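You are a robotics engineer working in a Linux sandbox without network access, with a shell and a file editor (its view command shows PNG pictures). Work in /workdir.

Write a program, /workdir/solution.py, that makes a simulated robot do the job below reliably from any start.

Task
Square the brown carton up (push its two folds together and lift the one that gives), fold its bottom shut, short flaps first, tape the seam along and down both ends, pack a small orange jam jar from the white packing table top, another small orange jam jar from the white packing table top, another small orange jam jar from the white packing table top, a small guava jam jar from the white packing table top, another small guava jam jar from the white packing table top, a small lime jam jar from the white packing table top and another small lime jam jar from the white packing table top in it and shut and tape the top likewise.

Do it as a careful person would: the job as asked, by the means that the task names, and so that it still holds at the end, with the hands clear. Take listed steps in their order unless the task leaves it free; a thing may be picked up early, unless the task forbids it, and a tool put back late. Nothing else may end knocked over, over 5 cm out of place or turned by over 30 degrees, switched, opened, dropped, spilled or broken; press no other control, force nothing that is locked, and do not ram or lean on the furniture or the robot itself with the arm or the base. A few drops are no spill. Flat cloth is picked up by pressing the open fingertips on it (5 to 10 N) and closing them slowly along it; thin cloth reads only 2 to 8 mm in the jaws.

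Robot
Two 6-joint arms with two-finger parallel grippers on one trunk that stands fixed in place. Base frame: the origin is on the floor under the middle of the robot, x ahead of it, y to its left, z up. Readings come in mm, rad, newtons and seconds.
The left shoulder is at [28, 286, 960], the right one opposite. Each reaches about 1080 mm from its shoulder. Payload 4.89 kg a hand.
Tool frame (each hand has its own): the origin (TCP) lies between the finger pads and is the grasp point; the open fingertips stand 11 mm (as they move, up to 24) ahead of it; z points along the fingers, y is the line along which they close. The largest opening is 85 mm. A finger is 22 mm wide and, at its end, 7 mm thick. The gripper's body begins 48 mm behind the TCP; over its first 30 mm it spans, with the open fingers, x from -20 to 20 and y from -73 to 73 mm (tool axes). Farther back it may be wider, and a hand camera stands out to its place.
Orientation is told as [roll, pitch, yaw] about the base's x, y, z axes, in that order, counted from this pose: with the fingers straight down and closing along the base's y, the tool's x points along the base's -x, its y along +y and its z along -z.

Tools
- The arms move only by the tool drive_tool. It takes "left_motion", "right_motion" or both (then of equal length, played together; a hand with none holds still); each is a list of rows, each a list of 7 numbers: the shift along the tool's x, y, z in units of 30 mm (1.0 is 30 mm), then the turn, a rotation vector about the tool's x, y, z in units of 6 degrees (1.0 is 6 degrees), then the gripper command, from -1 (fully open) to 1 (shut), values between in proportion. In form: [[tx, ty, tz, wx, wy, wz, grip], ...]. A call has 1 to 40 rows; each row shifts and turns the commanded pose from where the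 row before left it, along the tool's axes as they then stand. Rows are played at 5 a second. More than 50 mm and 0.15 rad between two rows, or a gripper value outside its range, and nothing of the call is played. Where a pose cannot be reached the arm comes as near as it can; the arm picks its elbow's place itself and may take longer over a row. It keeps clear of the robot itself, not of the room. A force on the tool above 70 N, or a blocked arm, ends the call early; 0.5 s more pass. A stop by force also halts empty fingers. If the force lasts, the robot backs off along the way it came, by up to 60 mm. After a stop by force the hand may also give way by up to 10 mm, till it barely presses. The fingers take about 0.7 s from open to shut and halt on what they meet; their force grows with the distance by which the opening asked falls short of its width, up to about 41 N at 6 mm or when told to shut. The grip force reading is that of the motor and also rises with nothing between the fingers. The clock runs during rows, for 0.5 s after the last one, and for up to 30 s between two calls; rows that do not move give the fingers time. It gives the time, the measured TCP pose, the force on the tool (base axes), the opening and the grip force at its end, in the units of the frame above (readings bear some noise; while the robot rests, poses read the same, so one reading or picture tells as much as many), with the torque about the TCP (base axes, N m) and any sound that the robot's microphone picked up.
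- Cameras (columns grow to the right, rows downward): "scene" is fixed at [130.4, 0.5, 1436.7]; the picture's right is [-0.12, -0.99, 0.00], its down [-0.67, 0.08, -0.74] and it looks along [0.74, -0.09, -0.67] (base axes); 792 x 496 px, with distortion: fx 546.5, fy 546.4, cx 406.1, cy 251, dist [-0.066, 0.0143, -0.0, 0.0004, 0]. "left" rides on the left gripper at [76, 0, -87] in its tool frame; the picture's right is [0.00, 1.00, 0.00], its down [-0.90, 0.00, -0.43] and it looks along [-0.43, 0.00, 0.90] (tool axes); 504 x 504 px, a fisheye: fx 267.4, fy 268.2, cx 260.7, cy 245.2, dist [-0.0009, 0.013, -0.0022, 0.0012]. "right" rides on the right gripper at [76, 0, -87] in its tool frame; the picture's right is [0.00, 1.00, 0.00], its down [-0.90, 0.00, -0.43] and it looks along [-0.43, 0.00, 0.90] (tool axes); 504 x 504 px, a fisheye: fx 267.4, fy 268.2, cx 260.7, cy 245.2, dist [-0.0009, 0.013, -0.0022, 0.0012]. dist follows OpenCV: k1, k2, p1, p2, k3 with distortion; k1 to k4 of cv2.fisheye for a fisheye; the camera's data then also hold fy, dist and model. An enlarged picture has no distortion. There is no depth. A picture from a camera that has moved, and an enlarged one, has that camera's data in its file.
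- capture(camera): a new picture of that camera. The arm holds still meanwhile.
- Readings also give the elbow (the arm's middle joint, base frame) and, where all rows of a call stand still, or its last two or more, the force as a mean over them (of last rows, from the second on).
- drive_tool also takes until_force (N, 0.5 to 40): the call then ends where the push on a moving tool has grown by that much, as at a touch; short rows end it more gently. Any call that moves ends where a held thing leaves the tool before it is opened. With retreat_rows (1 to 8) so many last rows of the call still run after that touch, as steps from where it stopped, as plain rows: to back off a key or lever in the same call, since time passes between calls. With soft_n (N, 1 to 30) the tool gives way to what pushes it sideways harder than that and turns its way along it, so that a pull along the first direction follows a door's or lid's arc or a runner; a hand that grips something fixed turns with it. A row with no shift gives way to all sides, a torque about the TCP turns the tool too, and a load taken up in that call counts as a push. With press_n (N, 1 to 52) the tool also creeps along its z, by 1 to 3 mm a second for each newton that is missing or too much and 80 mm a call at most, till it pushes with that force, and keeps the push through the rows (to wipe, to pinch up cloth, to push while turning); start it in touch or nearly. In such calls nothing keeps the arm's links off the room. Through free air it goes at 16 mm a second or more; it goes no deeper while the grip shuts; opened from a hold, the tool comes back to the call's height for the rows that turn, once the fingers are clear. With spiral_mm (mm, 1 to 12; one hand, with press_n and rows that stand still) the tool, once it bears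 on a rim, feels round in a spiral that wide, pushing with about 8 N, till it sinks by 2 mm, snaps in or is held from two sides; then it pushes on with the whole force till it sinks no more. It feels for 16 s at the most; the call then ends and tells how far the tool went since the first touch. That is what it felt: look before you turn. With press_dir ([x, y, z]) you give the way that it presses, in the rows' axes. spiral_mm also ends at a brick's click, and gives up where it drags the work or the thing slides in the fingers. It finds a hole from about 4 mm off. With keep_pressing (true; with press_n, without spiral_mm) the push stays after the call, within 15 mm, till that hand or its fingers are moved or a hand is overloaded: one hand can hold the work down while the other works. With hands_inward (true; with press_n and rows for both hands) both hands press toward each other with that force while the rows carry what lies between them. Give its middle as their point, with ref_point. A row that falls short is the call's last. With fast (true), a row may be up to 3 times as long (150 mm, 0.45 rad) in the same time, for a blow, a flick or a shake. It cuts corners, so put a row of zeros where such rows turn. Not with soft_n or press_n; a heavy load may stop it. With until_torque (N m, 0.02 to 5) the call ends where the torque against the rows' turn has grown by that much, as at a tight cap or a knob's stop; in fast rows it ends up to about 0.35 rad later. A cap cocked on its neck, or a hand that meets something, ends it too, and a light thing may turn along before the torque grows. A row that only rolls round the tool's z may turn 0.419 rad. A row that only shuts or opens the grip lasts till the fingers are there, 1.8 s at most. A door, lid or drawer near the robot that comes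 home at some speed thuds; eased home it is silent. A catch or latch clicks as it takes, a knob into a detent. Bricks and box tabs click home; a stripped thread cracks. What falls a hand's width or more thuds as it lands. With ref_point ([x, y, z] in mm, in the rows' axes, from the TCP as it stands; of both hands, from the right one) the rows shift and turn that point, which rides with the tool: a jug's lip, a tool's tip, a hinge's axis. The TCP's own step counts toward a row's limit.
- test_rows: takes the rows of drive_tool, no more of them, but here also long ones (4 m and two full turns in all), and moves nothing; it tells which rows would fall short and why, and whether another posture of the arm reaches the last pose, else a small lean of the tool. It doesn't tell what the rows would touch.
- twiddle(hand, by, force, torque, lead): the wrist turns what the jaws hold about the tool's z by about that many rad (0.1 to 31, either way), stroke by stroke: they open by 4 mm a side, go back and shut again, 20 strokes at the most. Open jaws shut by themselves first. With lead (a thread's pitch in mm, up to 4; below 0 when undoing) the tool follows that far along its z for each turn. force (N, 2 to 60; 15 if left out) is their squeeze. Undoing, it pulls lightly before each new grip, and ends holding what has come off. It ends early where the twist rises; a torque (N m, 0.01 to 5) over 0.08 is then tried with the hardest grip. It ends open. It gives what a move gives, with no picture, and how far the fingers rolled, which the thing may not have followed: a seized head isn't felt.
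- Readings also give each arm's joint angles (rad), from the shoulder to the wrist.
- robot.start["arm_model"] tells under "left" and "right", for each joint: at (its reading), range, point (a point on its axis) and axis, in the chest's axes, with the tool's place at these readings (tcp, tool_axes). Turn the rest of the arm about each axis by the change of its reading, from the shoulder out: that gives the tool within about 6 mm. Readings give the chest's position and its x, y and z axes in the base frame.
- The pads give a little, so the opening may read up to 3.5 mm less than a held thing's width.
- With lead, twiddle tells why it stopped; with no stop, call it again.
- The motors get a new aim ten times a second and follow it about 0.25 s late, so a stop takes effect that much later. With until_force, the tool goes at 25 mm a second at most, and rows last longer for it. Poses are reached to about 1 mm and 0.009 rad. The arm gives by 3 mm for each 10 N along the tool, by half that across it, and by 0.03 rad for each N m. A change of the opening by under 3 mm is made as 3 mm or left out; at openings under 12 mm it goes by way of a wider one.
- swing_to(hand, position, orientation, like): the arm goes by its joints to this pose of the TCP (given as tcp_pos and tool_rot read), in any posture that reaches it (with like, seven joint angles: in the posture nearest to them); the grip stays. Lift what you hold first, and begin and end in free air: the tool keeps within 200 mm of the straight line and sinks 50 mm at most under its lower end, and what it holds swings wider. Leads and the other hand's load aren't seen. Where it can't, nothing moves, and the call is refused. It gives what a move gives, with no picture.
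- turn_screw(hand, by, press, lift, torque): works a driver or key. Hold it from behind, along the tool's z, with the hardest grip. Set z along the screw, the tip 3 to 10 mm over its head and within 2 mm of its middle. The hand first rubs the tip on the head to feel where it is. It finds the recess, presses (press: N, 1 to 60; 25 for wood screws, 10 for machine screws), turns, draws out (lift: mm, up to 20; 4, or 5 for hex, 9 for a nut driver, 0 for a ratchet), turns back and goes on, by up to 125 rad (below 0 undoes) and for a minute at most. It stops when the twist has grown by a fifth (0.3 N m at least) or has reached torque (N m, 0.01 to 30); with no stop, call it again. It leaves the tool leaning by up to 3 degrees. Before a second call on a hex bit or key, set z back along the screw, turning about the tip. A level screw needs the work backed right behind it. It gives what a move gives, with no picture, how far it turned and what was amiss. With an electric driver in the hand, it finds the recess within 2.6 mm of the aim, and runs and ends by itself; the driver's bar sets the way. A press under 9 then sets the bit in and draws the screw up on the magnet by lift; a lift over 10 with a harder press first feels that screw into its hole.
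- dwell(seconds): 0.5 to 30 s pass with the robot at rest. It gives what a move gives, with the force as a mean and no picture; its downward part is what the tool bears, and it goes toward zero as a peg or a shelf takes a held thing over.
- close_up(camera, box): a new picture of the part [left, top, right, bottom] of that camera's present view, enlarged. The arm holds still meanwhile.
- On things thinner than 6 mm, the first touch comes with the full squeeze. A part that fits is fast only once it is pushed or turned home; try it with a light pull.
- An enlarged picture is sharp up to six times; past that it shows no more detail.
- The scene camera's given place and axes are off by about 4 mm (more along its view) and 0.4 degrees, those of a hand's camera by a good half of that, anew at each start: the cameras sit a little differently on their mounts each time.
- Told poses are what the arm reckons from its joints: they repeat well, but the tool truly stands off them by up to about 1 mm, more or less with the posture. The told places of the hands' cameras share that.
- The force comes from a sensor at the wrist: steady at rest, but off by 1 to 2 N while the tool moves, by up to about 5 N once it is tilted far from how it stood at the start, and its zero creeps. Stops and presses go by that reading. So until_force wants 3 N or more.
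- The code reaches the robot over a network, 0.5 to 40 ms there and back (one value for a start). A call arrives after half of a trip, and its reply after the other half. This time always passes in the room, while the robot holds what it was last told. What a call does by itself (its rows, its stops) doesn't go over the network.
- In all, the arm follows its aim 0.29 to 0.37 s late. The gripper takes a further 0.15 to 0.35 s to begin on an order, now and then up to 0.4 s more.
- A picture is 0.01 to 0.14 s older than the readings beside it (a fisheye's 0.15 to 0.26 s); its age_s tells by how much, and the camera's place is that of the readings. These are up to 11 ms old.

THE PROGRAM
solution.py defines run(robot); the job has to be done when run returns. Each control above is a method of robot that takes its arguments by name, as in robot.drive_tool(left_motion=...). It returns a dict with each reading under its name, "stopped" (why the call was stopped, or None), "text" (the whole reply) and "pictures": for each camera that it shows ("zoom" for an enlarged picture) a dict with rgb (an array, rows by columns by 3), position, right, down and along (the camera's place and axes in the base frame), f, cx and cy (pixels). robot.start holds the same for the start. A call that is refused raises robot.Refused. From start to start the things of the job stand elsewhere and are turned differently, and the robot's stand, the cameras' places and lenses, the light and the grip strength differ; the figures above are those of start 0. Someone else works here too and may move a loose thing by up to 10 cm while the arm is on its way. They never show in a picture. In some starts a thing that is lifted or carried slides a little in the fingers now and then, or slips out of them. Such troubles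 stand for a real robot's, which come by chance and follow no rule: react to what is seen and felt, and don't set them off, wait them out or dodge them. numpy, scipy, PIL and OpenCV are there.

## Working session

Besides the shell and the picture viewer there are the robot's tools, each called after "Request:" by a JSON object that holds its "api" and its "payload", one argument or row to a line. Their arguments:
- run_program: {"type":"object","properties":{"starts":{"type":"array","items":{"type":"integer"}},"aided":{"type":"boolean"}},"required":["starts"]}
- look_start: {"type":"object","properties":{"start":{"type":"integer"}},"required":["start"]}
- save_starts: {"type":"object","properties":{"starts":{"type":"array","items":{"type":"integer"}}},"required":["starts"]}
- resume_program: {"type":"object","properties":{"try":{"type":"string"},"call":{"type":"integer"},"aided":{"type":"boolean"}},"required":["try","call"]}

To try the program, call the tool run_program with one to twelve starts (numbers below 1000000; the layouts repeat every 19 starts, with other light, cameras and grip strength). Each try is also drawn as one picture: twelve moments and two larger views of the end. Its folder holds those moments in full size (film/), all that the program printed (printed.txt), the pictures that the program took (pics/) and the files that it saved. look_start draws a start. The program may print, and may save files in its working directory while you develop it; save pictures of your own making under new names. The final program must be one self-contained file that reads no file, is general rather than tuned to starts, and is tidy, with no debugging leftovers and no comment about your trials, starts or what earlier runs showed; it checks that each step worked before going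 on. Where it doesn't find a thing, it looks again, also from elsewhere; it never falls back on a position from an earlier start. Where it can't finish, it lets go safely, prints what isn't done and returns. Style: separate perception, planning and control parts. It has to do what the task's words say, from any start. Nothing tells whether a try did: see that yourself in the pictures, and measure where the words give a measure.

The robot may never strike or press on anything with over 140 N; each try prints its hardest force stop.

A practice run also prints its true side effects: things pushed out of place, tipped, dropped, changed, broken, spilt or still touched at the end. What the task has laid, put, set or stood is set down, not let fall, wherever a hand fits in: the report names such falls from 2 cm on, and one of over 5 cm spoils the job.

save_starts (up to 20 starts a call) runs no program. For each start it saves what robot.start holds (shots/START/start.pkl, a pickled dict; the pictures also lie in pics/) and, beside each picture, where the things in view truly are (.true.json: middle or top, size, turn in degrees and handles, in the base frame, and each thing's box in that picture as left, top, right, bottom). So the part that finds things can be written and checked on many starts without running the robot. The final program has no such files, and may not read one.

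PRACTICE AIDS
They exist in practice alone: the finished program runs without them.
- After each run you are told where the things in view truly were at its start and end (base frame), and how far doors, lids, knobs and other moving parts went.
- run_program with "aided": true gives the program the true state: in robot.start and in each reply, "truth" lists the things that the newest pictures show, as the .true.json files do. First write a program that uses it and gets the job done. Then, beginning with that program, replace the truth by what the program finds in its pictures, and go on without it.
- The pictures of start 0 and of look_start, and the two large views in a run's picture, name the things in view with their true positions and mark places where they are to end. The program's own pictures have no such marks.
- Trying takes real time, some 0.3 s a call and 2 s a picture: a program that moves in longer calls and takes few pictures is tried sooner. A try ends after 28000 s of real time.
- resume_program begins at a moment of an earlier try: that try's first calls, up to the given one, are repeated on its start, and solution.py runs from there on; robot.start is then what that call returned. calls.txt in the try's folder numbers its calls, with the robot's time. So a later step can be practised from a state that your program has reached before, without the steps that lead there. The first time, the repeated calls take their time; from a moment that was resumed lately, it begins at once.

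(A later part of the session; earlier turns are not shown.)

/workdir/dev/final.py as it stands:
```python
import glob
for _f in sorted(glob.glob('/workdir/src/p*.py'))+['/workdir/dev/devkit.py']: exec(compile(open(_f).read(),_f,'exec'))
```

```bash
cd /workdir; cat dev/devkit.py; cat src/p4b_layout.py
```

```text
"""dev helpers on top of the final parts (exec'd after them)"""
import sys,os,pickle,glob,json,builtins
sys.path.insert(0,'/workdir/dev')
import layouts as LY, lib as LIB
np.set_printoptions(precision=1,suppress=True,linewidth=200)
log=LIB.print
def rundir(r): return f'/workdir/runs/{r}' if type(r)==str else glob.glob(f'/workdir/runs/{r:03d}_*')[0]
def truth_room(s):
    R=[d for d in sorted(glob.glob(f'/workdir/runs/*_start{s}/steps.pkl')) if d.split('/')[3]>'047']; st=None
    if R: H=pickle.load(open(R[-1],'rb')); st=H[min(H)]
    F=st['hands'][2] if st else LY.tframe(s); I=inv(F); room=Room(I@shift(0,0,960)); T=LY.things(s)
    L=[t for t in T if t['name']=='carton leaflet']
    c=apply(I,L[0]['centre']) if L else vec(430,450,0)
    jars={}
    for t in T:
        if 'jar' in t['name']: jars[tuple(t['centre'])]=(t['name'].split()[1],apply(I,t['centre'])*(1,1,0))
    jars=list(jars.values()); gun=I@LY.gframe(s); flat=I@LY.cframe(s)
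    room.leaflet=st['things']['leaflet'] if st else shift(c[0],c[1]-96)
    room.solids=dict(table=table_solids(),around=surroundings(),leaflet=leaflet_solids(room.leaflet),gun=gun_solids(gun),jars=jar_solids([p for _,p in jars]))
    return F,room,gun,flat,jars
def why(room,plan,place=None,others=None):
    """which check binds"""
    out={}; J={}
    for h,P in plan.frames.items():
        q,b=room.arms[h].joints(P if place is None else place@P); J[h]=q; out[h[0]+' reach']=-b.max()-5
        e,r=room.arms[h].capsules(q,plan.gaps[h],plan.held.get(h,())); A=room.arms[h]
        out[h[0]+' self']=A.own_margin(q,e,r).min()
        lim=np.minimum(q-A.LIMITS[:,0],A.LIMITS[:,1]-q).min(0); out[h[0]+f' lim{lim.argmin()+1}']=250*(lim.min()-.04)-.01; out[h[0]+' q5']=250*(q[:,4].min()-.25)-.01
        if np.abs(np.diff(q,axis=0)).max(initial=0)>2: out[h[0]+' jump']=-500
        S=room.solids
        for n in S:
            room.solids={n:S[n]}; out[h[0]+' '+n]=room.margins({h:q},plan.gaps,plan.held,plan.touch).min()+.01
        room.solids=S
    if len(J)==2:
        S=room.solids; room.solids={}; out['pair']=room.margins(J,plan.gaps,plan.held).min()+.02; room.solids=S
    k=min(out,key=out.get); return f'{k} {out[k]:.0f}'
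class Dev(Hands):
    def __init__(s,robot,n=0):
        Hands.__init__(s,robot); s.n=n; s.truth=robot.start.get('truth'); s.tag=''; s.hist={}; s.mem={}
    def call(s,c,**k):
        r=Hands.call(s,c,**k); s.n+=1
        if 'truth' in r: s.truth=r['truth']
        return r
    def say(s):
        r=s.reply
        log(f"[{s.n}] t={r['time']:.0f} {s.tag}",*[f"{h[0].upper()} p{s.pose(h)[:3,3]} f{s.force(h)} g{s.gap(h):.1f}" for h in HANDS],*[LIB.short(l) for l in r['text'].split('\n') if not l.startswith(('time','chest','left_','right_','left joints','right joints'))]); s.tag=''
        s.hist[s.n]=(dict(s.command),dict(s.opening),s.frame,dict(s.mem)); pickle.dump(s.hist,open('state2.pkl','wb'))
    def drive(s,*a,**k):
        try: return Hands.drive(s,*a,**k)
        finally: s.say()
    def grip(s,*a,**k): Hands.grip(s,*a,**k); s.tag='grip'; s.say()
    def play(s,plan,*names):
        t=False
        for name,paths,pace in plan.strokes[1:]:
            if name in names or not names: s.tag=name; t=s.move(paths,**pace)
        return t
    def resume(s,run,n):
        H=pickle.load(open(glob.glob(f'/workdir/runs/{run:03d}_*')[0]+'/state2.pkl','rb')); s.hist={k:v for k,v in H.items() if k<=n}
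        c,o,s.frame,m=s.hist[max(s.hist)]; s.command,s.opening,s.mem=dict(c),dict(o),dict(m); s.n=n
    def zoom(s,start,p,rad):
        c=pickle.load(open(f'/workdir/shots/{start}/start.pkl','rb'))['pictures']['scene']; pb=apply(s.frame,p); uv=LIB.project(c,pb); k=rad*c['f']/np.linalg.norm(pb-c['position']); kx=k*1.6
        s.call('close_up',camera='scene',box=[int(max(0,uv[0]-kx)),int(max(0,uv[1]-k)),int(min(792,uv[0]+kx)),int(min(496,uv[1]+k))]); s.angles()
    F=property(lambda s:s.frame); body=LIB.Rig.body; angles=LIB.Rig.angles; show=LIB.Rig.show
    def thing(s,name): return [t for t in s.truth if t['name']==name]
    def place(s):
        t=s.thing('brown carton')[0]; c=apply(inv(s.frame),t['centre']); return c,t['yaw']-heading(s.frame),t['tilt']
    def end(s): s.call('close_up',camera='left',box=[240,470,270,500])
def draw(view,pieces,ok=None,scale=2,crop=None,gain=1.2,im=None):
    if im is None: im=cv2.resize(np.clip(view.rgb*gain,0,255).astype(np.uint8),None,fx=scale,fy=scale,interpolation=cv2.INTER_CUBIC)
    uv=(view.project(pieces.mean(1))+.5)*scale-.5
    for i,p in enumerate(uv):
        if ok is not None and np.isnan(ok[i]): continue
        cv2.circle(im,tuple(np.round(p*16).astype(int).clip(-99999,99999).tolist()),22,(0,255,255) if ok is None else (0,255,0) if ok[i] else (255,0,255),-1,cv2.LINE_AA,4)
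    if crop: im=im[crop[1]*scale:crop[3]*scale,crop[0]*scale:crop[2]*scale]
    return im
def sheet(ims,cols,out='/workdir/view/m.png',width=None):
    from PIL import Image
    if width: ims=[cv2.resize(i,(width,int(i.shape[0]*width/i.shape[1])),interpolation=cv2.INTER_AREA) for i in ims]
    h=max(i.shape[0] for i in ims); w=max(i.shape[1] for i in ims); rows=-(-len(ims)//cols); M=np.zeros((rows*h,cols*w,3),np.uint8)
    for k,i in enumerate(ims): M[k//cols*h:k//cols*h+i.shape[0],k%cols*w:k%cols*w+i.shape[1]]=i
    Image.fromarray(M).save(out)
# ---- full-job development: logs errors against the truth, saves views and step states
import time as _time
class DevScene(Scene):
    def view(s,camera,picture=None):
        v=Scene.view(s,camera); g=s.hands
        for t in g.truth or []: s.T[t['name'] if 'jar' not in t['name'] else (t['name'],tuple(t['centre']))]=t
        p=picture or g.last['pictures'][camera]; k=len(glob.glob('v_*.npz'))+s.first
        v.id=k; np.savez_compressed(f'v_{k:03d}.npz',meta=np.array(dict(cam=camera,call=g.n,frame=g.frame,white=s.whites[camera],mount=s.mounts[camera],p={a:b for a,b in p.items() if a!='rgb'},truth=g.truth,carton=s.carton and dataclasses.asdict(s.carton),gun=s.gun,jars=s.jars,leaflet=s.leaflet,tools={h:g.pose(h) for h in HANDS}),object),rgb=p['rgb'],hidden=v.kinds==HIDDEN)
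        return v
    def see_carton(s,views,guesses,loose,least):
        c,sure=find_carton(views,guesses,loose); expected=guesses[0]
        if sure>=least: s.update(carton=c)
        pickle.dump((dataclasses.asdict(expected),loose,[v.id for v in views],s.T),open(f'c_{views[-1].id:03d}.pkl','wb'))
        log(f'   carton v{views[-1].id} q{sure:.2f}',numbers(c.place),'moved',numbers(inv(expected.place)@c.place),f'c{c.corner:.1f}',vec(*c.upper),'|',carton_error(c,s.T,s.hands.frame)); s.T={}
        return sure>=least
    def see_loose_jar(s,view,near,reach):
        f=Scene.see_loose_jar(s,view,near,reach); log(f'   loose v{view.id}',None if f is None else (f[:3,3],f[:3,2])); return f
    def survey(s,views,loose):
        d=Scene.survey(s,views,loose); I=inv(s.hands.frame)
        log('   survey',d,'frame',s.hands.frame[:3,3],f'{heading(s.hands.frame):.1f}','leaflet',numbers(s.leaflet),'flat',numbers(s.carton.place),carton_error(s.carton,s.T,s.hands.frame),'gun',s.gun_error())
        return d
    def shows_jar(s,view,foot):
        J=find_jars(view,foot[:2]-16,foot[:2]+16,foot[2]); log(f'   lid v{view.id}',[(k,p-foot) for k,p in J]); return bool(J)
    def calibrate(s,views,doubts):
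        r=Scene.calibrate(s,views,doubts); log('   mounts',*[f'{c} {M[:3,3]} {np.round(np.degrees(rotvec(M[:3,:3]))*100)}' for c,M in s.mounts.items()]); return r
    def carton_stayed(s,views):
        c,sure=fit_carton(views,s.carton,(1,2,2,2,2)); r=Scene.carton_stayed(s,views); log(f'   stayed v{views[-1].id} {r} q{sure:.2f} d{apart(c.place,s.carton.place):.1f}'); return r
    def find_table(s,views):
        f,sure=find_table(views); log(f'   table q{sure:.2f}',numbers(s.hands.frame@f))
        if sure>=SURE: s.reframe(f,views)
        return sure>=SURE
    def gun_error(s):
        t=s.T.get('red tape gun'); return t and numbers(inv(pose(t['centre'],rz(t['yaw'])))@s.hands.frame@s.gun)
    def see_gun(s,views,*a):
        r=Scene.see_gun(s,views,*a); log(f'   gun v{views[-1].id}',r,*([] if s.gun is None else [numbers(s.gun),'err',s.gun_error()])); return r
    def see_jars(s,views):
        n=len(s.jars); old=[p for _,p in s.jars]; seen=Scene.see_jars(s,views); J=[(t['name'].split()[1],apply(inv(s.hands.frame),t['centre'])) for t in s.hands.truth or [] if 'jar' in t['name']]+[(t['name'].split()[1],apply(inv(s.hands.frame),t['centre'])) for k,t in s.T.items() if type(k)==tuple]
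        e=[min([np.linalg.norm((p-q)[:2]) for kk,q in J if kk==k],default=-1) for k,p in seen]
        if len(s.jars)!=n or max(e,default=0)>4 or len(views)==1 and s.verbose: log(f'   jars v{views[-1].id} {n}->{len(s.jars)} seen',' '.join(f'{k[0]}{x:.0f}' for (k,_),x in zip(seen,e)))
        return seen
def carton_error(c,T,frame):
    W={k:apply(inv(c.middle),apply(inv(frame),T[n]['centre'])) for k,n in dict(f='brown carton',b='brown carton back wall',l='brown carton left wall',r='brown carton right wall').items() if n in T}
    M=[apply(inv(c.middle),f[:3,3]) for f,_ in c.panels()[::3]]; E=[min((m-w for m in M),key=np.linalg.norm) for w in W.values()]
    A=' '.join(f"{''.join(w[0] for w in n.split()[2:])}={t['now']:.0f}" for n,t in sorted((n,t) for n,t in T.items() if 'now' in t) if min(abs(t['now']),abs(t['now']-90))>1.5)
    return f'err {np.mean(E,0) if E else None} max {max(map(np.linalg.norm,E),default=0):.1f} {A}'
class DevHands(Dev):
    moved=HANDS; faults=[]
    def play(s,plan,*names):
        def fault(k,h,poses):
            s.faults.remove(k); log('FAULT',k); s.move({h:poses},speed=60); s.grip({h:64},3); s.drop(h)
        if names==('lift',) and 'right' in s.held and 'lie' in s.faults: fault('lie','right',[shift(z=15)@s.aim('right'),shift(z=15)@s.aim('right')@turn(ry(-50))])
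        if names==('lift',) and 'left' in s.held and 'gun' in s.faults: fault('gun','left',[shift(z=22)@s.aim('left')@turn(rz(12))])
        if names==('turn','set') and 'flap' in s.faults: fault('flap','left',[p['left'] for n,p,_ in plan.strokes if n=='turn'][0][:3])
        return Dev.play(s,plan,*names)
    def call(s,c,**k):
        s.last=Dev.call(s,c,**k)
        if c=='test_rows' and 'short' in s.last['text']: log('   TEST',s.last['text'][:200])
        if c=='drive_tool': s.moved=[h for h in HANDS if h+'_motion' in k]
        return s.last
    def say(s):
        r=s.reply; extra=[LIB.short(l) for l in r['text'].split('\n') if not l.startswith(('time','chest','left_','right_')) and 'joints allow' not in l]
        I=lambda v:','.join(f'{x:.0f}' for x in v)
        line=f"[{s.n}] {s.tag} "+' '.join(f"{h[0].upper()} {I(s.pose(h)[:3,3])} f{I(s.force(h))} g{s.gap(h):.0f}" for h in HANDS if h in s.moved or np.linalg.norm(s.force(h))>7)+' '+' '.join(extra); s.tag=''
        log(line)
class DevJob(Job):
    def __init__(s,robot,resume=None,faults=''):
        Job.__init__(s,DevHands(robot)); s.faults=s.hands.faults=faults.split(','); s.done=0; s.states={}; s.holder=None
        s.scene.__class__=DevScene; s.scene.T={}; s.scene.first=0; s.scene.verbose=True
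        choose=s.mover.choose
        def logged(plans,what,busy=False):
            p=choose(plans,what,busy); log('   plan',what,why(s.room,p)); return p
        s.mover.choose=logged
        if resume:
            H=pickle.load(open(rundir(resume[0])+'/steps.pkl','rb')); s.states={k:v for k,v in H.items() if k<=resume[1]}; st=H[resume[1]]; g=s.hands
            g.n=resume[1]; g.command,g.opening,g.frame=st['hands']; s.room.place_robot(g.chest()); s.scene.whites=st['whites']; s.scene.mounts=st.get('mounts',s.scene.mounts); s.done=st['done']-('more' not in st and st['done']>=5); s.scene.first=st['first']
            s.scene.update(**{**st['things'],'carton':Carton(**st['things']['carton'])}); s.site=s.scene.carton.place; s.__dict__.update(st.get('more',{}))
    def report(s,e):
        import traceback
        log('RETRY',str(e)[:110],[f'{f.name}:{f.lineno}' for f in traceback.extract_tb(e.__traceback__)[1:] if 'src' in f.filename][:4]); s.scene.view('scene')
    def misplace(s,fault,name,step):
        if fault not in s.faults: return step(s)
        s.faults.remove(fault); real=getattr(s.layout,name); got=[]
        def off(*a): p,m=real(*a); got.append(p); return shift(-45,15)@p@turn(rz(8)),m
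        setattr(s.layout,name,off)
        try: step(s)
        finally: setattr(s.layout,name,real)
        s.site=got[0]; log('FAULT',fault)
    def stand(s): s.misplace('site','bottom_place',Job.stand)
    def turn_over(s): s.misplace('site2','top_place',Job.turn_over)
    def lay_tape(s,*a):
        if 'hold' in s.faults: s.faults.remove('hold'); log('FAULT hold'); raise Trouble('injected')
        r=Job.lay_tape(s,*a); log('   sounded',r)
        if 'strip' in s.faults: s.faults.remove('strip'); return False
        return r
    def measure_gun(s):
        g=s.grip; r=Job.measure_gun(s); d=inv(g)@s.grip; log('   gun in hand',r,d[:3,3],np.degrees(rotvec(d[:3,:3]))); return r
    def save(s):
        g,c=s.hands,s.scene
        s.states[g.n]=dict(hands=(dict(g.command),dict(g.opening),g.frame),whites=c.whites,mounts=c.mounts,done=s.done,first=c.first+len(glob.glob('v_*.npz')),more=dict(gun_home=s.gun_home,site=s.site),things=dict(leaflet=c.leaflet,gun=c.gun,jars=list(c.jars),carton=dataclasses.asdict(c.carton)))
        pickle.dump(s.states,open('steps.pkl','wb'))
    def go(s,until=99):
        import traceback
        try:
            for name,step in s.steps()[s.done:until]:
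                log(f'== {s.done} {name} @call {s.hands.n} t={s.hands.reply["time"]:.0f}'); s.persist(step); s.done+=1; s.save()
            log(f'== END {s.done} @call {s.hands.n}')
        except Trouble as e: log('TROUBLE',str(e)[:150],[f'{f.name}:{f.lineno}' for f in traceback.extract_tb(e.__traceback__)[1:] if 'src' in f.filename]); s.scene.view('scene')
        except Exception: log('CRASH',traceback.format_exc()[-900:])
        s.hands.end()
def load_view(run,k,frame=None):
    Z=np.load(rundir(run)+f'/v_{k:03d}.npz',allow_pickle=True); m=Z['meta'].item()
    v=View(m['cam'],{**m['p'],'rgb':Z['rgb']},m['frame'] if frame is None else frame,m['white']).changed(mount=m.get('mount',np.eye(4))); v.kinds[Z['hidden']]=HIDDEN; v.meta=m; v.id=k; return v

def run_views(d,calibrated=True):
    """all views of a run folder in its last frame, with its last mounts"""
    H=pickle.load(open(d+'/steps.pkl','rb')); st=H[max(H)]; V=[]
    for f in sorted(glob.glob(d+'/v_*.npz')):
        Z=np.load(f,allow_pickle=True); m=Z['meta'].item(); v=View(m['cam'],{**m['p'],'rgb':Z['rgb']},st['hands'][2],m['white'])
        if calibrated and 'mounts' in st: v=v.changed(mount=st['mounts'][m['cam']])
        v.kinds[Z['hidden']]=HIDDEN; v.meta=m; v.id=int(f[-7:-4]); V.append(v)
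    return V,st
CAPS=['b0','b1','upper','elb','fore','w1','w2','w3','knuck','cam','box','f1','f2','h0','h1','h2']
def where(room,plan,name,place=None):
    out=[]; names=[plan.strokes[0][0]]+[n for n,p,_ in plan.strokes[1:] for _ in range(max(map(len,p.values())))]
< truncated lines 207-218 >
...   tape v{views[-1].id}',r,' '.join('-' if np.isnan(c) else f'{c*100:.0f}' for c in tape_contrast(views,top))); return r

def room_of(run,k):
    m=load_view(run,k).meta; room=Room(inv(m['frame'])@shift(0,0,960)); sc=Scene.__new__(Scene); sc.room=room
    sc.update(leaflet=m['leaflet'],gun=m['gun'],jars=m['jars'],carton=Carton(**m['carton'])); return room,sc,m
def pair_why(room,plan,q,place=None):
    (h,)=plan.gaps; A=room.arms; P=plan.frames[h]; a,ra=A[h].capsules(A[h].joints(P if place is None else place@P)[0],plan.gaps[h],plan.held.get(h,())); b,rb=A[OTHER[h]].capsules(q[None],85)
    d=segment_gap(a[:,:,None,0],a[:,:,None,1],b[:,None,:,0],b[:,None,:,1])-(ra+room.padding(ra))[:,None]-rb-room.padding(rb); k=np.unravel_index(d.argmin(),d.shape)
    return f'{d.min():.0f}@{k[0]}:{CAPS[k[1]]}/{CAPS[k[2]]}'

class PicRun:
    """views of an unaided run, from its pics/ folder (hand poses from the cameras' data)"""
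    def __init__(s,run):
        s.d=rundir(run); s.files=sorted(glob.glob(s.d+'/pics/*.png')); s.start=int(s.d.split('start')[-1])
        s.whites={f.split('_')[-1][:-4]:white_tint(s.pic(f)) for f in s.files if '/000_' in f}
    def pic(s,f):
        p=json.load(open(f[:-4]+'.json')); p['rgb']=cv2.imread(f)[...,::-1].copy(); return p
    def tool(s,f):
        p=json.load(open(f[:-4]+'.json')); C=pose(p['position'],np.c_[p['right'],p['down'],p['along']])
        return C@inv(pose((76,0,-87),np.c_[[0,1,0],unit([-.9,0,-.43]),unit([-.43,0,.9])]))
    def ids(s): return [(int(os.path.basename(f)[:3]),f.split('_')[-1][:-4]) for f in s.files]
    def view(s,k,frame,cam=None,gap=85,mount=np.eye(4)):
        f=[f for f in s.files if os.path.basename(f).startswith(f'{k:03d}_{cam or ""}')][0]; cam=f.split('_')[-1][:-4]
        v=View(cam,s.pic(f),frame,s.whites[cam]).changed(mount=mount); room=Room(inv(frame)@shift(0,0,960))
        for h,arm in room.arms.items():
            g=[g for g in s.files if g.endswith(h+'.png') and abs(int(os.path.basename(g)[:3])-k)<=1]
            if not g: continue
            ends,radii=arm.capsules(arm.joints([inv(frame)@s.tool(g[-1])])[0],gap); parts=[8,11,12] if h==cam else slice(None)
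            v=v.without(zip(ends[0,parts],radii[parts]+(4 if h==cam else 8)))
        v.id=k; return v


# ----------------------------------------------------------------------------
# Planning: where on the table each stage takes place
# ----------------------------------------------------------------------------

def roomiest(choices, stages, enough=12.0):
    """The first choice that leaves every stage enough margin, else about the one whose tightest stage has the most.

    The stages that have ruled out most choices for their time are tried first."""
    choice, most = None, -30.0
    spent, ruled = np.arange(len(stages)) * 1e-6, np.ones(len(stages))
    for candidate in choices:
        least = np.inf
        for i in np.argsort(spent / ruled):
            spent[i] -= time.process_time()
            least = min(least, stages[i](candidate))
            spent[i] += time.process_time()
            if least < min(most + 1.5, enough):
                ruled[i] += 1
                break
        else:
            choice, most = candidate, least
            if most >= enough:
                break
    return choice, most


def apart(a, b):
    """How unlike two places on the table are, in mm; a degree counts as two."""
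    return np.linalg.norm(a[:2, 3] - b[:2, 3]) + 2 * abs(wrap(heading(a) - heading(b)))


class Layout:
    """Places are frames on the table under the carton's middle, with x along the seam and away from the robot."""

    def __init__(self, room):
        self.room = room

    def places(self, angle, jars=()):
        """Places along the table's front: first those before the robot, off these jars, with the seam at this angle to its gaze."""
        found = []
        for turned, u, back in itertools.product(range(-50, 31, 10), range(220, 521, 30), (0, 20, 45, 70, 95, 120)):
            direction = heading(self.room.chest) + angle + turned
            v = np.abs(rz(direction)[1, :2]) @ OUTSIDE - 6 + back
            aside = apply(inv(self.room.chest), (u, v, 0))[1]
            crowding = max([270 - np.linalg.norm(jar - (u, v, 0)) for jar in jars] + [0])
            found.append((abs(turned) * 3 + abs(aside) / 2 + abs(back - 20) + 2 * crowding, pose((u, v, 0), rz(direction))))
        return [place for _, place in sorted(found, key=lambda f: f[0])]

    def place_for(self, stages, enough, jars=()):
        """The first place that leaves these stages enough margin, else the best one, made better in small steps."""
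        def borne(place):
            return apply(place, BOX_OUTLINE)[:, 1].min() + 20

        stages = [borne, *stages]
        place, margin = roomiest(self.places(60, jars), stages, enough)
        for size in (12, 8, 5):
            if place is not None and margin < enough:
                steps = sorted(itertools.product((0, -size, size), repeat=3), key=np.linalg.norm)
                place, margin = roomiest([shift(u, v) @ place @ turn(rz(a / 3)) for u, v, a in steps], stages, enough)
        return place, margin

    def stage(self, plans, *gone):
        plans, room = list(plans), self.room.without('carton', *gone)
        return lambda place: room.best(plans, place)[1]

    def closing(self, carton, opened, gun, *gone):
        """The stages of folding and taping the upper end of this carton, which stands at the origin."""
        room = self.room.without('carton', *gone)
        short, left, right = (list(plans(carton.top, opened)) for plans in (short_flap_plans, left_flap_plans, right_flap_plans))
        tapings = [(gun_plan(gun, grip), tape_plans(carton.top, grip)) for grip in GUN_GRIPS]
        bare, hold, joins = room.without(*room.solids), right[0].until('hold'), [tapes[0].until('join') for _, tapes in tapings]

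        def alone(place):
            return max(min(room.without('gun').margin(tape, place) for tape in tapes) for _, tapes in tapings)

        def past_holder(place):
            held = room.resting(hold, place)
            return max(bare.margin(join, place, held) for join in joins)

        def in_turns(place):
            press, first = room.best(left, place, room.resting(room.best(short, place)[0].until('bridge'), place))
            holder, second = room.best(right, place, room.resting(press.until('press'), place))
            beside = room.including(carton=carton.but(place=place, upper=SHUT).solids())
            return min(first, second, max(self.taping(beside, holder, *taping, place) for taping in tapings))

        return [lambda place: self.room.clearance(apply(place, BOX_OUTLINE + (0, 0, FLAP_END))) - 5, alone, past_holder,
                *[self.stage(plans, *gone) for plans in (right, left, short)], in_turns]

    @staticmethod
    def taping(room, holder, pick, tapes, place=np.eye(4)):
        """The margin of the left hand, from taking the gun to the cut, while the right one holds the flaps."""
        on, aside = (room.resting(holder.until(name), place) for name in ('hold', 'aside'))
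        bare = room.without(*room.solids)
        between = [bare.margin(part, place, resting) for tape in tapes for part, resting in ((tape.until('join'), on), (tape, aside))]
        return min(*between, room.margin(pick, others=on) + 3,
                   *[room.without('gun').margin(tape, place) for tape in tapes])

    def gun_grip(self, top, gun, holder):
        """The firmest grip on the gun that leaves room to tape."""
        return max(GUN_GRIPS, key=lambda grip: min(6, self.taping(self.room, holder, gun_plan(gun, grip), tape_plans(top, grip))))

    def holding(self, pitch):
        return [self.stage(Carry(np.eye(4), np.eye(4), (pitch, pitch)).plans(h)) for h in HANDS]

    def picking(self, carton, jar):
        """The stage of taking the jar at this place while the open carton stands near."""
        room = self.room.without('carton', 'jars')
        plans = [plan for plan in pick_plans(jar, JAR_LEANS) if room.margin(plan) > 7]
        bare = room.without(*room.solids)
        return lambda place: bare.including(carton=carton.but(place=place).solids()).best(plans)[1] if plans else Room.AMPLE

    def bottom_place(self, lying, corner, gun):
        """Where to fold and tape the bottom of the squared carton; the right hand reaches even if it stands askew."""
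        carton = Carton(np.eye(4))
        right = self.stage(right_flap_plans(carton.top, 0))
        stages = [*self.closing(carton, 0, gun), lambda place: right(place @ turn(rz(8))) + 8, *self.holding(0),
                  lambda place: self.standing(lying, place, corner)[1]]
        return self.place_for(stages, 10.0)

    def top_place(self, gun, jars):
        """Where to pack the carton and to fold and tape its top."""
        carton = Carton(np.eye(4), upper=(-SPREAD_REST,) * 4, lower=SHUT)
        spreads = [self.stage(spread_plans(carton.top, pair)) for pair in SPREAD_PAIRS]
        packs = [self.stage(pack_plans(carton.top, slot), 'jars') for slot in JAR_SLOTS]
        picks = [self.picking(carton, jar) for jar in jars]
        stages = [*self.closing(carton, SPREAD_REST, gun, 'jars'), *spreads, *self.holding(180), *packs, *picks]
        return self.place_for(stages, 7.0, jars)

    def standing(self, lying, place, corner):
        """The best way to stand the carton at place, either way round, and its margin."""
        choices = [(plan, goal) for goal in (place, place @ turn(rz(180))) for plan in stand_plans(lying, goal, corner)]

        @functools.cache
        def swept(i):
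            return self.room.clearance(np.vstack([apply(M, TUBE_OUTLINE) for M in stand_way(lying, choices[i][1])[1:]]))

        half = len(choices) // 2
        best, margin = roomiest(range(len(choices)), [lambda i: swept(i // half * half), lambda i: self.room.margin(choices[i][0]),
                                                      lambda i: self.room.parking(choices[i][0])[1]], Room.AMPLE)
        return choices[best or 0][0], margin

    def squaring_place(self, flat):
        """Where to square the flat carton; it stays if there is room."""
        def borne(goal):
            return apply(goal, [(-LONG / 2, -50, 0), (LONG / 2 + WIDE, -50, 0)])[:, 1].min() + 10

        def free(goal):
            return min((self.room.clearance(apply(blend(flat, goal, s), FLAT_OUTLINE)) + 8) / s - 8 for s in (0.2, 0.4, 0.7, 1))

        def slid(goal):
            return Room.AMPLE if goal is flat else self.room.best(slide_plans(flat, goal))[1]

        def pinched(goal):
            return max(min(self.room.parking(plan, goal)[1], self.room.without('carton').margin(plan, goal)) for plan in pinches)

        def midway(v, angle):
            row = [pose((u, v, 0), rz(angle)) for u in range(250, 411, 4)]
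            return max(row, key=lambda goal: min(self.room.clearance(apply(goal, FOLD_FINGERS)), 18) - apart(flat, goal) / 200)

        squared = Carton(shift(square_shift(90)), None, 85)
        pinches = [plan.until('reach') for plan in stand_plans(squared.lying, np.eye(4))]
        goals = [flat] + sorted((midway(v, a) for v in range(70, 231, 15) for a in range(-30, 31, 6)), key=lambda g: apart(flat, g))
        return roomiest(goals, [borne, free, self.stage(square_plans(np.eye(4))), slid, pinched], 4.0)

    def carrying(self, carry):
        """The plan of both hands for one lift, and its margin."""
        plan = Plan.beside(*[self.room.best(carry.plans(h))[0] for h in HANDS])
        return plan, min(self.room.clearance(carry.swept()), self.room.margin(plan))

    def turning(self, start, pitch, goal):
        """The next lift on the way from start, at this pitch, to upright at goal; it passes a place with room to tip."""
        def lifts(between, way):
            stops = [(start, 0), (between, 0), (between, way), (between, 2 * way), (goal, 2 * way)]
            return [Carry(a, b, (p, q)) for (a, p), (b, q) in zip(stops, stops[1:])]

        def margin(carry):
            swept = self.room.clearance(carry.swept())
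            return swept if swept < -20 else self.carrying(carry)[1]

        if abs(pitch) == 180:
            return Carry(start, goal, (pitch, pitch))
        if pitch:
            near = [start] + sorted(self.places(25), key=lambda place: apart(start, place))[:40]
            choices = [Carry(start, place, (pitch, 2 * pitch)) for place in [goal] + near]
            return roomiest(choices, [margin], min(2.0, margin(Carry(goal, goal, (180, 180))) - 3))[0]
        choices = (lifts(*c) for c in itertools.product([start] + self.places(25), (-90, 90)))
        enough = min(5.0, margin(Carry(start, start, (0, 0))), margin(Carry(goal, goal, (180, 180)))) - 2
        steps, least = roomiest(choices, [lambda steps, i=i: margin(steps[i]) for i in (2, 1, 0, 3)], enough)
        if steps is None:
            return None
        direct = Carry(start, steps[1].goal, steps[1].pitches)
        return direct if margin(direct) > min(least, enough) - 1 or steps[0].goal is start else steps[0]

    def jar_spot(self, grip, near):
        """Plans to put the held jar on a free spot: standing if the grip allows it, else lying with its lid to the hand.

        It can be taken from straight above there, or so that it can be stood up."""
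        stands = grip[2, 2] < -0.5

        def feet(spot):
            return [pose(spot, rz(angle)) @ (np.eye(4) if stands else JAR_LYING) for angle in range(0, 360, 30)]

        def putting(spot):
            chosen = [foot for foot in feet(spot) if stands or self.room.best(lying_pick_plans(foot, RIGHTING))[1] > 3]
            return put_plans(chosen, grip, 75, ('table',))

        solids = list(itertools.chain(*self.room.without('table').solids.values()))
        spots = sorted(grid(range(420, 721, 30), range(50, 291, 30), 0), key=lambda p: np.linalg.norm(p - near))
        spot, _ = roomiest(spots, [lambda p: min(solid.distance(p + 26 * UP) for solid in solids) - 55,
                                   lambda p: self.room.best(pick_plans(p, (0,)))[1], lambda p: self.room.best(putting(p))[1]], 7.0)
        if spot is None:
            raise Trouble('there is no free spot for a jar')
        return putting(spot)

    def easiest_pick(self, places, others, first):
        """Of the jars at these places, the one that the hand takes with the least lean, and its plan."""
        best = None, None, -np.inf
        ways = [(lean, False) for lean in JAR_LEANS] + [(lean, True) for lean in (30, -30, 45, -45, 60, -60)]
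        for (lean, backward), place in itertools.product(ways, places):
            room = self.room.including(jars=jar_solids([other for other in others if other is not place]))
            plan, margin = room.best(pick_plans(place, [lean], first, backward))
            if margin > best[2] + 1:
                best = place, plan, margin
            if best[2] > 3:
                break
        return best
```

```bash
cd /workdir && cut -c1-170 runs/057_start64/calls.txt | head -60; ls runs/057_start64/pics | grep png | tr '\n' ' '
```

```text
1 0.1 s capture
2 0.3 s capture
3 0.4 s capture
4 2.0 s drive_tool
5 4.4 s drive_tool
6 4.4 s capture
7 4.5 s capture
8 25.2 s drive_tool
9 25.2 s capture
10 25.3 s capture
11 37.0 s drive_tool
12 37.0 s capture
13 37.1 s capture
14 47.1 s drive_tool
15 47.1 s test_rows
16 48.6 s drive_tool
17 51.0 s drive_tool
18 52.7 s drive_tool
19 72.3 s drive_tool
20 72.3 s test_rows
21 72.3 s capture
22 72.4 s capture
23 72.5 s capture
24 74.2 s drive_tool
25 75.7 s drive_tool
26 78.0 s drive_tool
27 79.2 s drive_tool
28 81.5 s drive_tool
29 81.5 s capture
30 81.6 s capture
31 85.3 s drive_tool
32 85.3 s test_rows
33 85.3 s capture
34 85.4 s capture
35 85.5 s capture
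36 87.2 s drive_tool
37 88.7 s drive_tool
38 89.8 s drive_tool
39 91.1 s drive_tool
40 93.3 s drive_tool
41 93.3 s capture
42 93.4 s capture
43 96.1 s drive_tool
44 96.1 s capture
45 96.2 s capture
46 100.2 s drive_tool
47 100.2 s capture
48 100.3 s capture
49 104.1 s drive_tool
50 104.1 s capture
51 104.2 s capture
52 108.0 s drive_tool
53 108.0 s capture
54 108.1 s capture
000_left.png 000_right.png 000_scene.png 001_scene.png 002_left.png 003_right.png 006_left.png 007_right.png 010_left.png 011_right.png 014_left.png 015_right.png 026_left.png 027_right.png 028_scene.png 035_left.png 036_right.png 040_left.png 041_right.png 042_scene.png 049_left.png 050_right.png 053_left.png 054_right.png 056_left.png 057_right.png 060_left.png 061_right.png 063_left.png 064_right.png 
```

```bash
cd /workdir && cat dev/t_m.py dev/t_survey.py; rm -f view/m.png; python dev/t_m.py 3 500 runs/057_start64/pics/{000_scene,028_scene,042_scene,035_left,049_left,050_right}.png
```

```text
# t_m.py cols width file.. -> view/m.png
import sys,cv2,numpy as np,os
cols,w=int(sys.argv[1]),int(sys.argv[2]); ims=[]
for f in sys.argv[3:]:
    f,_,crop=f.partition('@'); im=cv2.imread(f)
    if crop: x0,y0,x1,y1=map(int,crop.split(',')); im=im[y0:y1,x0:x1]
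    s=w/max(im.shape[:2]); im=cv2.resize(im,None,fx=s,fy=s,interpolation=cv2.INTER_CUBIC if s>1 else cv2.INTER_AREA); c=np.zeros((w,w,3),np.uint8); c[:im.shape[0],:im.shape[1]]=im[:w,:w]
    cv2.putText(c,f.split('/')[-3][-7:]+' '+os.path.basename(f)[:-4] if f.count('/')>1 else f,(3,14),0,0.45,(0,255,255),1); ims.append(c)
ims+=[0*ims[0]]*(-len(ims)%cols)
cv2.imwrite('/workdir/view/m.png',np.vstack([np.hstack(ims[i:i+cols]) for i in range(0,len(ims),cols)]))
# replays the survey's perception on the pictures of runs
import sys,time; sys.path.insert(0,'/workdir/dev')
from final import *
import final
class H:
    def __init__(s,R): s.frame=np.eye(4); s.robot=s; s.start={'pictures':{c:R.pic(R.d+f'/pics/000_{c}.png') for c in R.whites}}
    def chest(s): return inv(s.frame)@shift(0,0,960)
for run in sys.argv[1:]:
    R=PicRun(run); h=H(R); room=Room(h.chest()); sc=Scene(h,room); ids=R.ids(); ids=[i for i in ids if i[0]<3][-3:]+[i for i in ids if i[0]>=3 and i[1]!='scene']; t=time.process_time()
    def take(n):
        out=[R.view(k,h.frame,c,mount=sc.mounts[c]) for k,c in ids[:n]]; del ids[:n]; return out
    sc.start_afresh(); V=take(5)
    if not sc.find_table(V): print(run,'no table'); continue
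    D=[sc.survey(V,20)]
    for _ in range(2): V+=take(2); D.append(sc.survey(V,20))
    n=len(barest_spots(V)); sc.reframe(shift(z=740-h.frame[2,3]),V); d=sc.survey(V,.01); V=sc.calibrate(V,d); D+=[d,sc.survey(V,.01)]
    close=[v for v in V if v.fisheye]; s=R.start%19
    q=fit_table(V,.01)[1],find_leaflet(V)[1],fit_carton(close,sc.carton,(1.5,1,1,1,1))[1],find_gun(close,sc.gun,(30,30,20))[1]
    print(run,D,'spots',n,'q',np.round(100*np.array(q)),'carton',numbers(inv(LY.cframe(s))@h.frame@sc.carton.place),'gun',numbers(h.frame@sc.gun),len(sc.jars),f'{time.process_time()-t:.0f}s',flush=True)
```

View /workdir/view/m.png

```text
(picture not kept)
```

```bash
cd /workdir && cat dev/dry.py; cat src/p5c_scene.py
```

```text
"""kinematic dry run of the job with perfect perception: dry.py [-v] [-nSEED] starts.."""
import sys,time,traceback; sys.path.insert(0,'/workdir/dev')
import final
from final import *
P=builtins.print
FIND=Route.find
class FakeRobot:
    class Refused(Exception): pass
    def __init__(s,start): s.start=pickle.load(open(f'/workdir/shots/{start}/start.pkl','rb'))
class DryHands(Hands):
    def __init__(s,robot):
        s.command=None; Hands.__init__(s,robot); s.gaps=dict.fromkeys(HANDS,85.0); s.t=0; s.worst={}; s.label=''; s.width={'left':4,'right':40}
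    def measured(s,h): return s.command[h] if s.command else Hands.measured(s,h)
    def gap(s,h): return s.width[h] if h in s.held else s.opening[h]
    def force(s,h): return np.zeros(3)
    def grip(s,gaps,rows=1): s.opening.update(gaps); s.t+=1.5
    def take(s,h,widths,parts=()): s.opening[h]=0; s.width[h]=np.mean(widths); s.held[h]=parts; s.t+=1.5; return True
    def reaches(s,plan): return True
    def drive(s,poses,**o):
        R=s.room; J={h:R.arms[h].joints(np.array(p))[0] for h,p in poses.items()}
        others={h:(R.arms[h].joints([s.aim(h)])[0][0],s.gap(h)) for h in HANDS}
        m=R.without(*R.solids).margins(J,{h:s.gap(h) for h in HANDS},s.held,('hand',),others).min()
        s.worst[s.label]=min(m,s.worst.get(s.label,99))
        for h,p in poses.items(): s.command[h]=s.frame@p[-1]
        s.t+=len(p)/5+.6; s.heard+=' rip rip snap'
        return False
    def play(s,plan,*names):
        Hands.play(s,plan,*names); return 'touch' in names
class DryScene(Scene):
    def view(s,*a): return None
    def see_carton(s,views,guesses,loose,least):
        g=guesses[0]
        if s.noise is not None and apart(g.place,s.last)>1: g=g.but(place=g.place@pose((*s.noise.normal(size=2)*2.5,0),rz(s.noise.normal()*1.2)))
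        s.last=g.place; s.update(carton=g); return True
    def carton_stayed(s,v): return True
    def see_gun(s,v,guess,*a): s.update(gun=guess); return True
    def see_jars(s,v): return list(s.jars)
    def shows_jar(s,*a): return True
class DryJob(Job):
    def __init__(s,start,seed=None,verbose=False):
        Job.__init__(s,DryHands(FakeRobot(start))); s.scene.__class__=DryScene; s.number=start; s.hands.room=s.room; s.verbose=verbose; s.tight=[]
        s.scene.noise=None if seed is None else np.random.default_rng(seed+start); s.scene.last=np.eye(4); s.retries=[]
        choose=s.mover.choose
        def logged(plans,what,*a,**k):
            p=choose(plans,what,*a,**k); s.hands.label=what; m=s.room.margin(p,others=s.mover.others()); w=why(s.room,p)
            if float(w.split()[-1])>m+1.5: (h,)=p.gaps; w='other '+pair_why(s.room,p,s.mover.joints(OTHER[h]))
            if verbose: P('   ',what,f'{m:.0f}',w,flush=True)
            if m<3: s.tight.append(f'{what}: {m:.0f} {w}')
            return p
        s.mover.choose=logged
        find=FIND
        def routed(R,seed=0):
            t=time.process_time(); r=find(R,seed); t=time.process_time()-t
            if verbose and (r is None or t>1 or R.at_ends.min()<-25): P('      route',r is not None and len(r),f'{t:.1f}s ends',R.at_ends,[a.sign for a in R.arms],*R.ends.reshape(-1,6),flush=True)
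            return r
        Route.find=routed
    def survey(s):
        F,room,gun,flat,jars=truth_room(s.number); s.scene.reframe(F); c=[t for t in LY.things(s.number) if t['name']=='carton leaflet']; c=apply(inv(F),c[0]['centre']) if c else vec(430,450,0)
        s.hands.move({h: shift(z=max(350 - s.hands.aim(h)[2, 3], 0)) @ s.hands.aim(h) for h in HANDS})
        s.scene.update(leaflet=room.leaflet,gun=gun,carton=Carton(flat,None,2),jars=jars)
        for left, right, roll in (((260, 180), (620, 190), 120), ((150, 200), (500, 200), -240)): s.mover.look({'left': vec(*left, 0), 'right': vec(*right, 30)}, roll)
        s.hands.play(s.mover.begin([p for h in HANDS for p in feel_plans(h,grid((50,120,200,280),range(60,701,40),0)[:,[1,0,2]])], 'feel the table'))
    def report(s,e): s.retries.append(str(e)); P('RETRY',e,[f'{f.name}:{f.lineno}' for f in traceback.extract_tb(e.__traceback__)[1:] if 'src' in f.filename]); raise e
    def press_roller(s,top,stroke,free): s.hands.play(tape_plan(top,s.grip),stroke); return np.eye(4)
    def look(s,targets,**how):
        v=Job.look(s,targets,**how)
        if 'sources' in how: s.ends=getattr(s,'ends',[])+[round(float(unit(apply(s.hands.aim(h),CAMERA_AT)-t)@unit((how['sources'][h]-t)*(1,1,0))),2) for h,t in targets.items()]
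        return v
    def measure_gun(s): return True
    def feel_flap(s,*a): pass
    def measure_jar(s): pass
final.shows_tape=lambda *a:True
def d(M): return f'({M[0,3]:.0f},{M[1,3]:.0f},{heading(M):.0f})'
def dry(start,seed=None,verbose=False,until=99):
    J=DryJob(start,seed,verbose); o=f'{start}:'; t=time.process_time(); slow=[]
    try:
        for i,(name,step) in enumerate(J.steps()[:until]):
            if verbose: P('==',i,name)
            t1=time.process_time(); J.persist(step)
            if time.process_time()-t1>12: slow.append(f'{i}:{time.process_time()-t1:.0f}s')
            if i in (2,4): o+=' '+d(J.scene.carton.place)
        o+=' DONE'
    except Trouble as e: o+=f' FAIL step {i} {e}'
    P(o,f'robot {J.hands.t:.0f}s cpu {time.process_time()-t:.0f}s',*slow,'ends',getattr(J,'ends',None),'| retries',sorted(set(J.retries)),'| tight',sorted(set(J.tight)),'| moves',{k:round(v) for k,v in J.hands.worst.items() if v<-3},flush=True)
    return J
if __name__=='__main__':
    A=sys.argv[1:]; opt=lambda k,d=None:([int(a[2:]) for a in A if a[:2]==k] or [d])[0]
    for s in [int(a) for a in A if a[0]!='-']: dry(s,opt('-n'),'-v' in A,opt('-u',99))


# ----------------------------------------------------------------------------
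# Perception: what is known of the things on the table
# ----------------------------------------------------------------------------

def distinct(jars):
    """These jars, less each that stands where an earlier one does."""
    kept = []
    for jar in jars:
        if all(np.linalg.norm(jar[1] - place) > 1.8 * LID_RADIUS for _, place in kept):
            kept.append(jar)
    return kept


class Scene:
    """Takes pictures, keeps the things' places, and with them the room's obstacles."""

    def __init__(self, hands, room):
        self.hands, self.room = hands, room
        self.whites = {camera: white_tint(picture) for camera, picture in hands.robot.start['pictures'].items()}
        self.mounts = dict.fromkeys(self.whites, np.eye(4))
        self.leaflet = self.gun = self.carton = None
        self.jars = []

    def view(self, camera):
        """A camera's new picture, with the arms left out."""
        picture = self.hands.call('capture', camera=camera)['pictures'][camera]
        view = View(camera, picture, self.hands.frame, self.whites[camera]).changed(mount=self.mounts[camera])
        for h, arm in self.room.arms.items():
            ends, radii = arm.capsules(arm.joints([self.hands.pose(h)])[0], self.hands.gap(h))
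            parts = [8, 11, 12] if h == camera else slice(None)
            view = view.without(zip(ends[0, parts], radii[parts] + (4 if h == camera else 8)))
        return view

    def reframe(self, frame, views=()):
        """Make frame, given in the present work frame, the work frame."""
        self.hands.frame = self.hands.frame @ frame
        self.room.place_robot(self.hands.chest())
        for view in views:
            view.pose = inv(frame) @ view.pose

    def start_afresh(self):
        """Know nothing: the work frame is the base's, at about the height of a table."""
        self.reframe(inv(self.hands.frame))
        self.reframe(shift(z=self.hands.chest()[2, 3] - 220))
        self.mounts = dict.fromkeys(self.whites, np.eye(4))
        self.room.solids = {'unknown': unknown_solids()}

    def update(self, **things):
        self.__dict__.update(things)
        self.room.solids = {'table': table_solids(), 'around': surroundings(), 'leaflet': leaflet_solids(self.leaflet),
                            'carton': self.carton.solids(), 'gun': [] if self.gun is None else gun_solids(self.gun),
                            'jars': jar_solids([place for _, place in self.jars])}

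    def find_table(self, views):
        """Make the table's frame the work frame; tells whether it was found."""
        frame, sure = find_table(views)
        if sure >= SURE:
            self.reframe(frame, views)
        return sure >= SURE

    def survey(self, views, loose):
        """Find everything afresh, with the table's height known to about loose; returns what is still in doubt."""
        frame, table = fit_table(views, loose)
        self.reframe(frame, views)
        leaflet, drawn = find_leaflet(views)
        close = [view for view in views if view.fisheye]
        carton, flat = find_carton(close, [Carton(pose((300, 180, 0)), None, 2)], (1.5, 1, 1, 1, 1), (170, 130, 45))
        gun, red = find_gun(close, pose((150, 200, 0), rz(90)), (150, 150, 90))
        self.update(leaflet=leaflet, carton=carton, gun=gun, jars=[])
        self.see_jars(close[-4:])
        doubts = [name for name, sure in dict(table=table, leaflet=drawn, carton=flat, gun=red).items() if sure < SURE]
        return doubts + ['jars'] * (len(self.jars) < len(JAR_ORDER))

    def calibrate(self, views, doubts):
        """Find how the cameras sit on their mounts, from the things that were found in these views beyond doubt."""
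        shapes = dict(gun=gun_shape(self.gun), carton=carton_shape(self.carton, (1.5, 1, 1, 1, 1)))
        shapes = [table_shape(0, 0.01)] + [shape for name, shape in shapes.items() if name not in doubts]
        self.mounts = fit_mounts(views, shapes + [lid_shape(place) for _, place in self.jars])
        return [view.changed(mount=self.mounts[view.camera]) for view in views]

    def see_carton(self, views, guesses, loose, least):
        """Find the carton, which should be about like one of the guesses; tells whether it was found at least so surely."""
        carton, sure = find_carton(views, guesses, loose)
        if sure >= least:
            self.update(carton=carton)
        return sure >= least

    def see_gun(self, views, guess, reach=(130, 130, 60)):
        gun, sure = find_gun(views, guess, reach)
        if sure >= SURE:
            self.update(gun=gun)
        return sure >= SURE

    def carton_stayed(self, views):
        carton, sure = fit_carton(views, self.carton, (1, 2, 2, 2, 2))
        return sure >= SURE and apart(carton.place, self.carton.place) < 10

    def bare(self, view, level):
        """The view less what the leaflet and the carton hide of the plane at this level, and less the gun."""
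        slope = pose(R=rx(np.degrees(np.arctan2(LEAFLET_SLOPE[2], LEAFLET_SLOPE[1]))))
        view = view.without(boxes=[(self.leaflet @ slope @ shift(y=150), (210, 150, 1)),
                                   *[(frame, vec(*half) + 3) for frame, half in self.carton.panels()]], level=level)
        return view if self.gun is None else view.without(boxes=[(self.gun @ shift(0, 0, 29), (158, 66, 30))])

    def see_loose_jar(self, view, near, reach):
        """The frame of the foot of a jar near there that is not one of the known ones, or None."""
        view = self.bare(view, 0).without([((place + 5 * UP, place + 45 * UP), 27) for _, place in self.jars])
        foot, sure = find_loose_jar(view, near, reach)
        return foot if sure >= 0.6 else None

    @staticmethod
    def shows_jar(view, foot):
        """Whether a jar stands about there."""
        return bool(find_jars(view, foot[:2] - 16, foot[:2] + 16, foot[2]))

    def forget(self, place):
        self.update(jars=[jar for jar in self.jars if np.linalg.norm(jar[1] - place) > LID_RADIUS])

    def see_jars(self, views):
        """Note the jars that show on the table, and forget those that plainly have gone; returns the former."""
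        views = [self.bare(view, JAR_HEIGHT) for view in views]
        found = [(view, *jar) for view in views for jar in find_jars(view, (30, 15), (TABLE_SIZE[0] - 10, 450))]
        hidden = []
        for kind, place in self.jars:
            rim = circle(place + JAR_HEIGHT * UP, LID_RADIUS, 12)[:, 0]
            plain = [view for view in views if view.close_to(place) and (view.kind(view.project(rim)) != HIDDEN).all()]
            found += [(view, kind, there) for view in plain for there, sure in [fit_lid(view, place)]
                      if sure > 0.7 and lid_kind(view, there) in (kind, None) and np.linalg.norm(there - place) < 6]
            hidden += [(kind, place)] * (not plain)
        found = [jar[1:] for jar in sorted(found, key=lambda jar: np.linalg.norm(jar[0].place - jar[2]))
                 if min(solid.distance(jar[2] + 10 * UP) for solid in self.room.solids['carton']) > 5]
        self.update(jars=distinct(found + hidden))
        return distinct(found)
```

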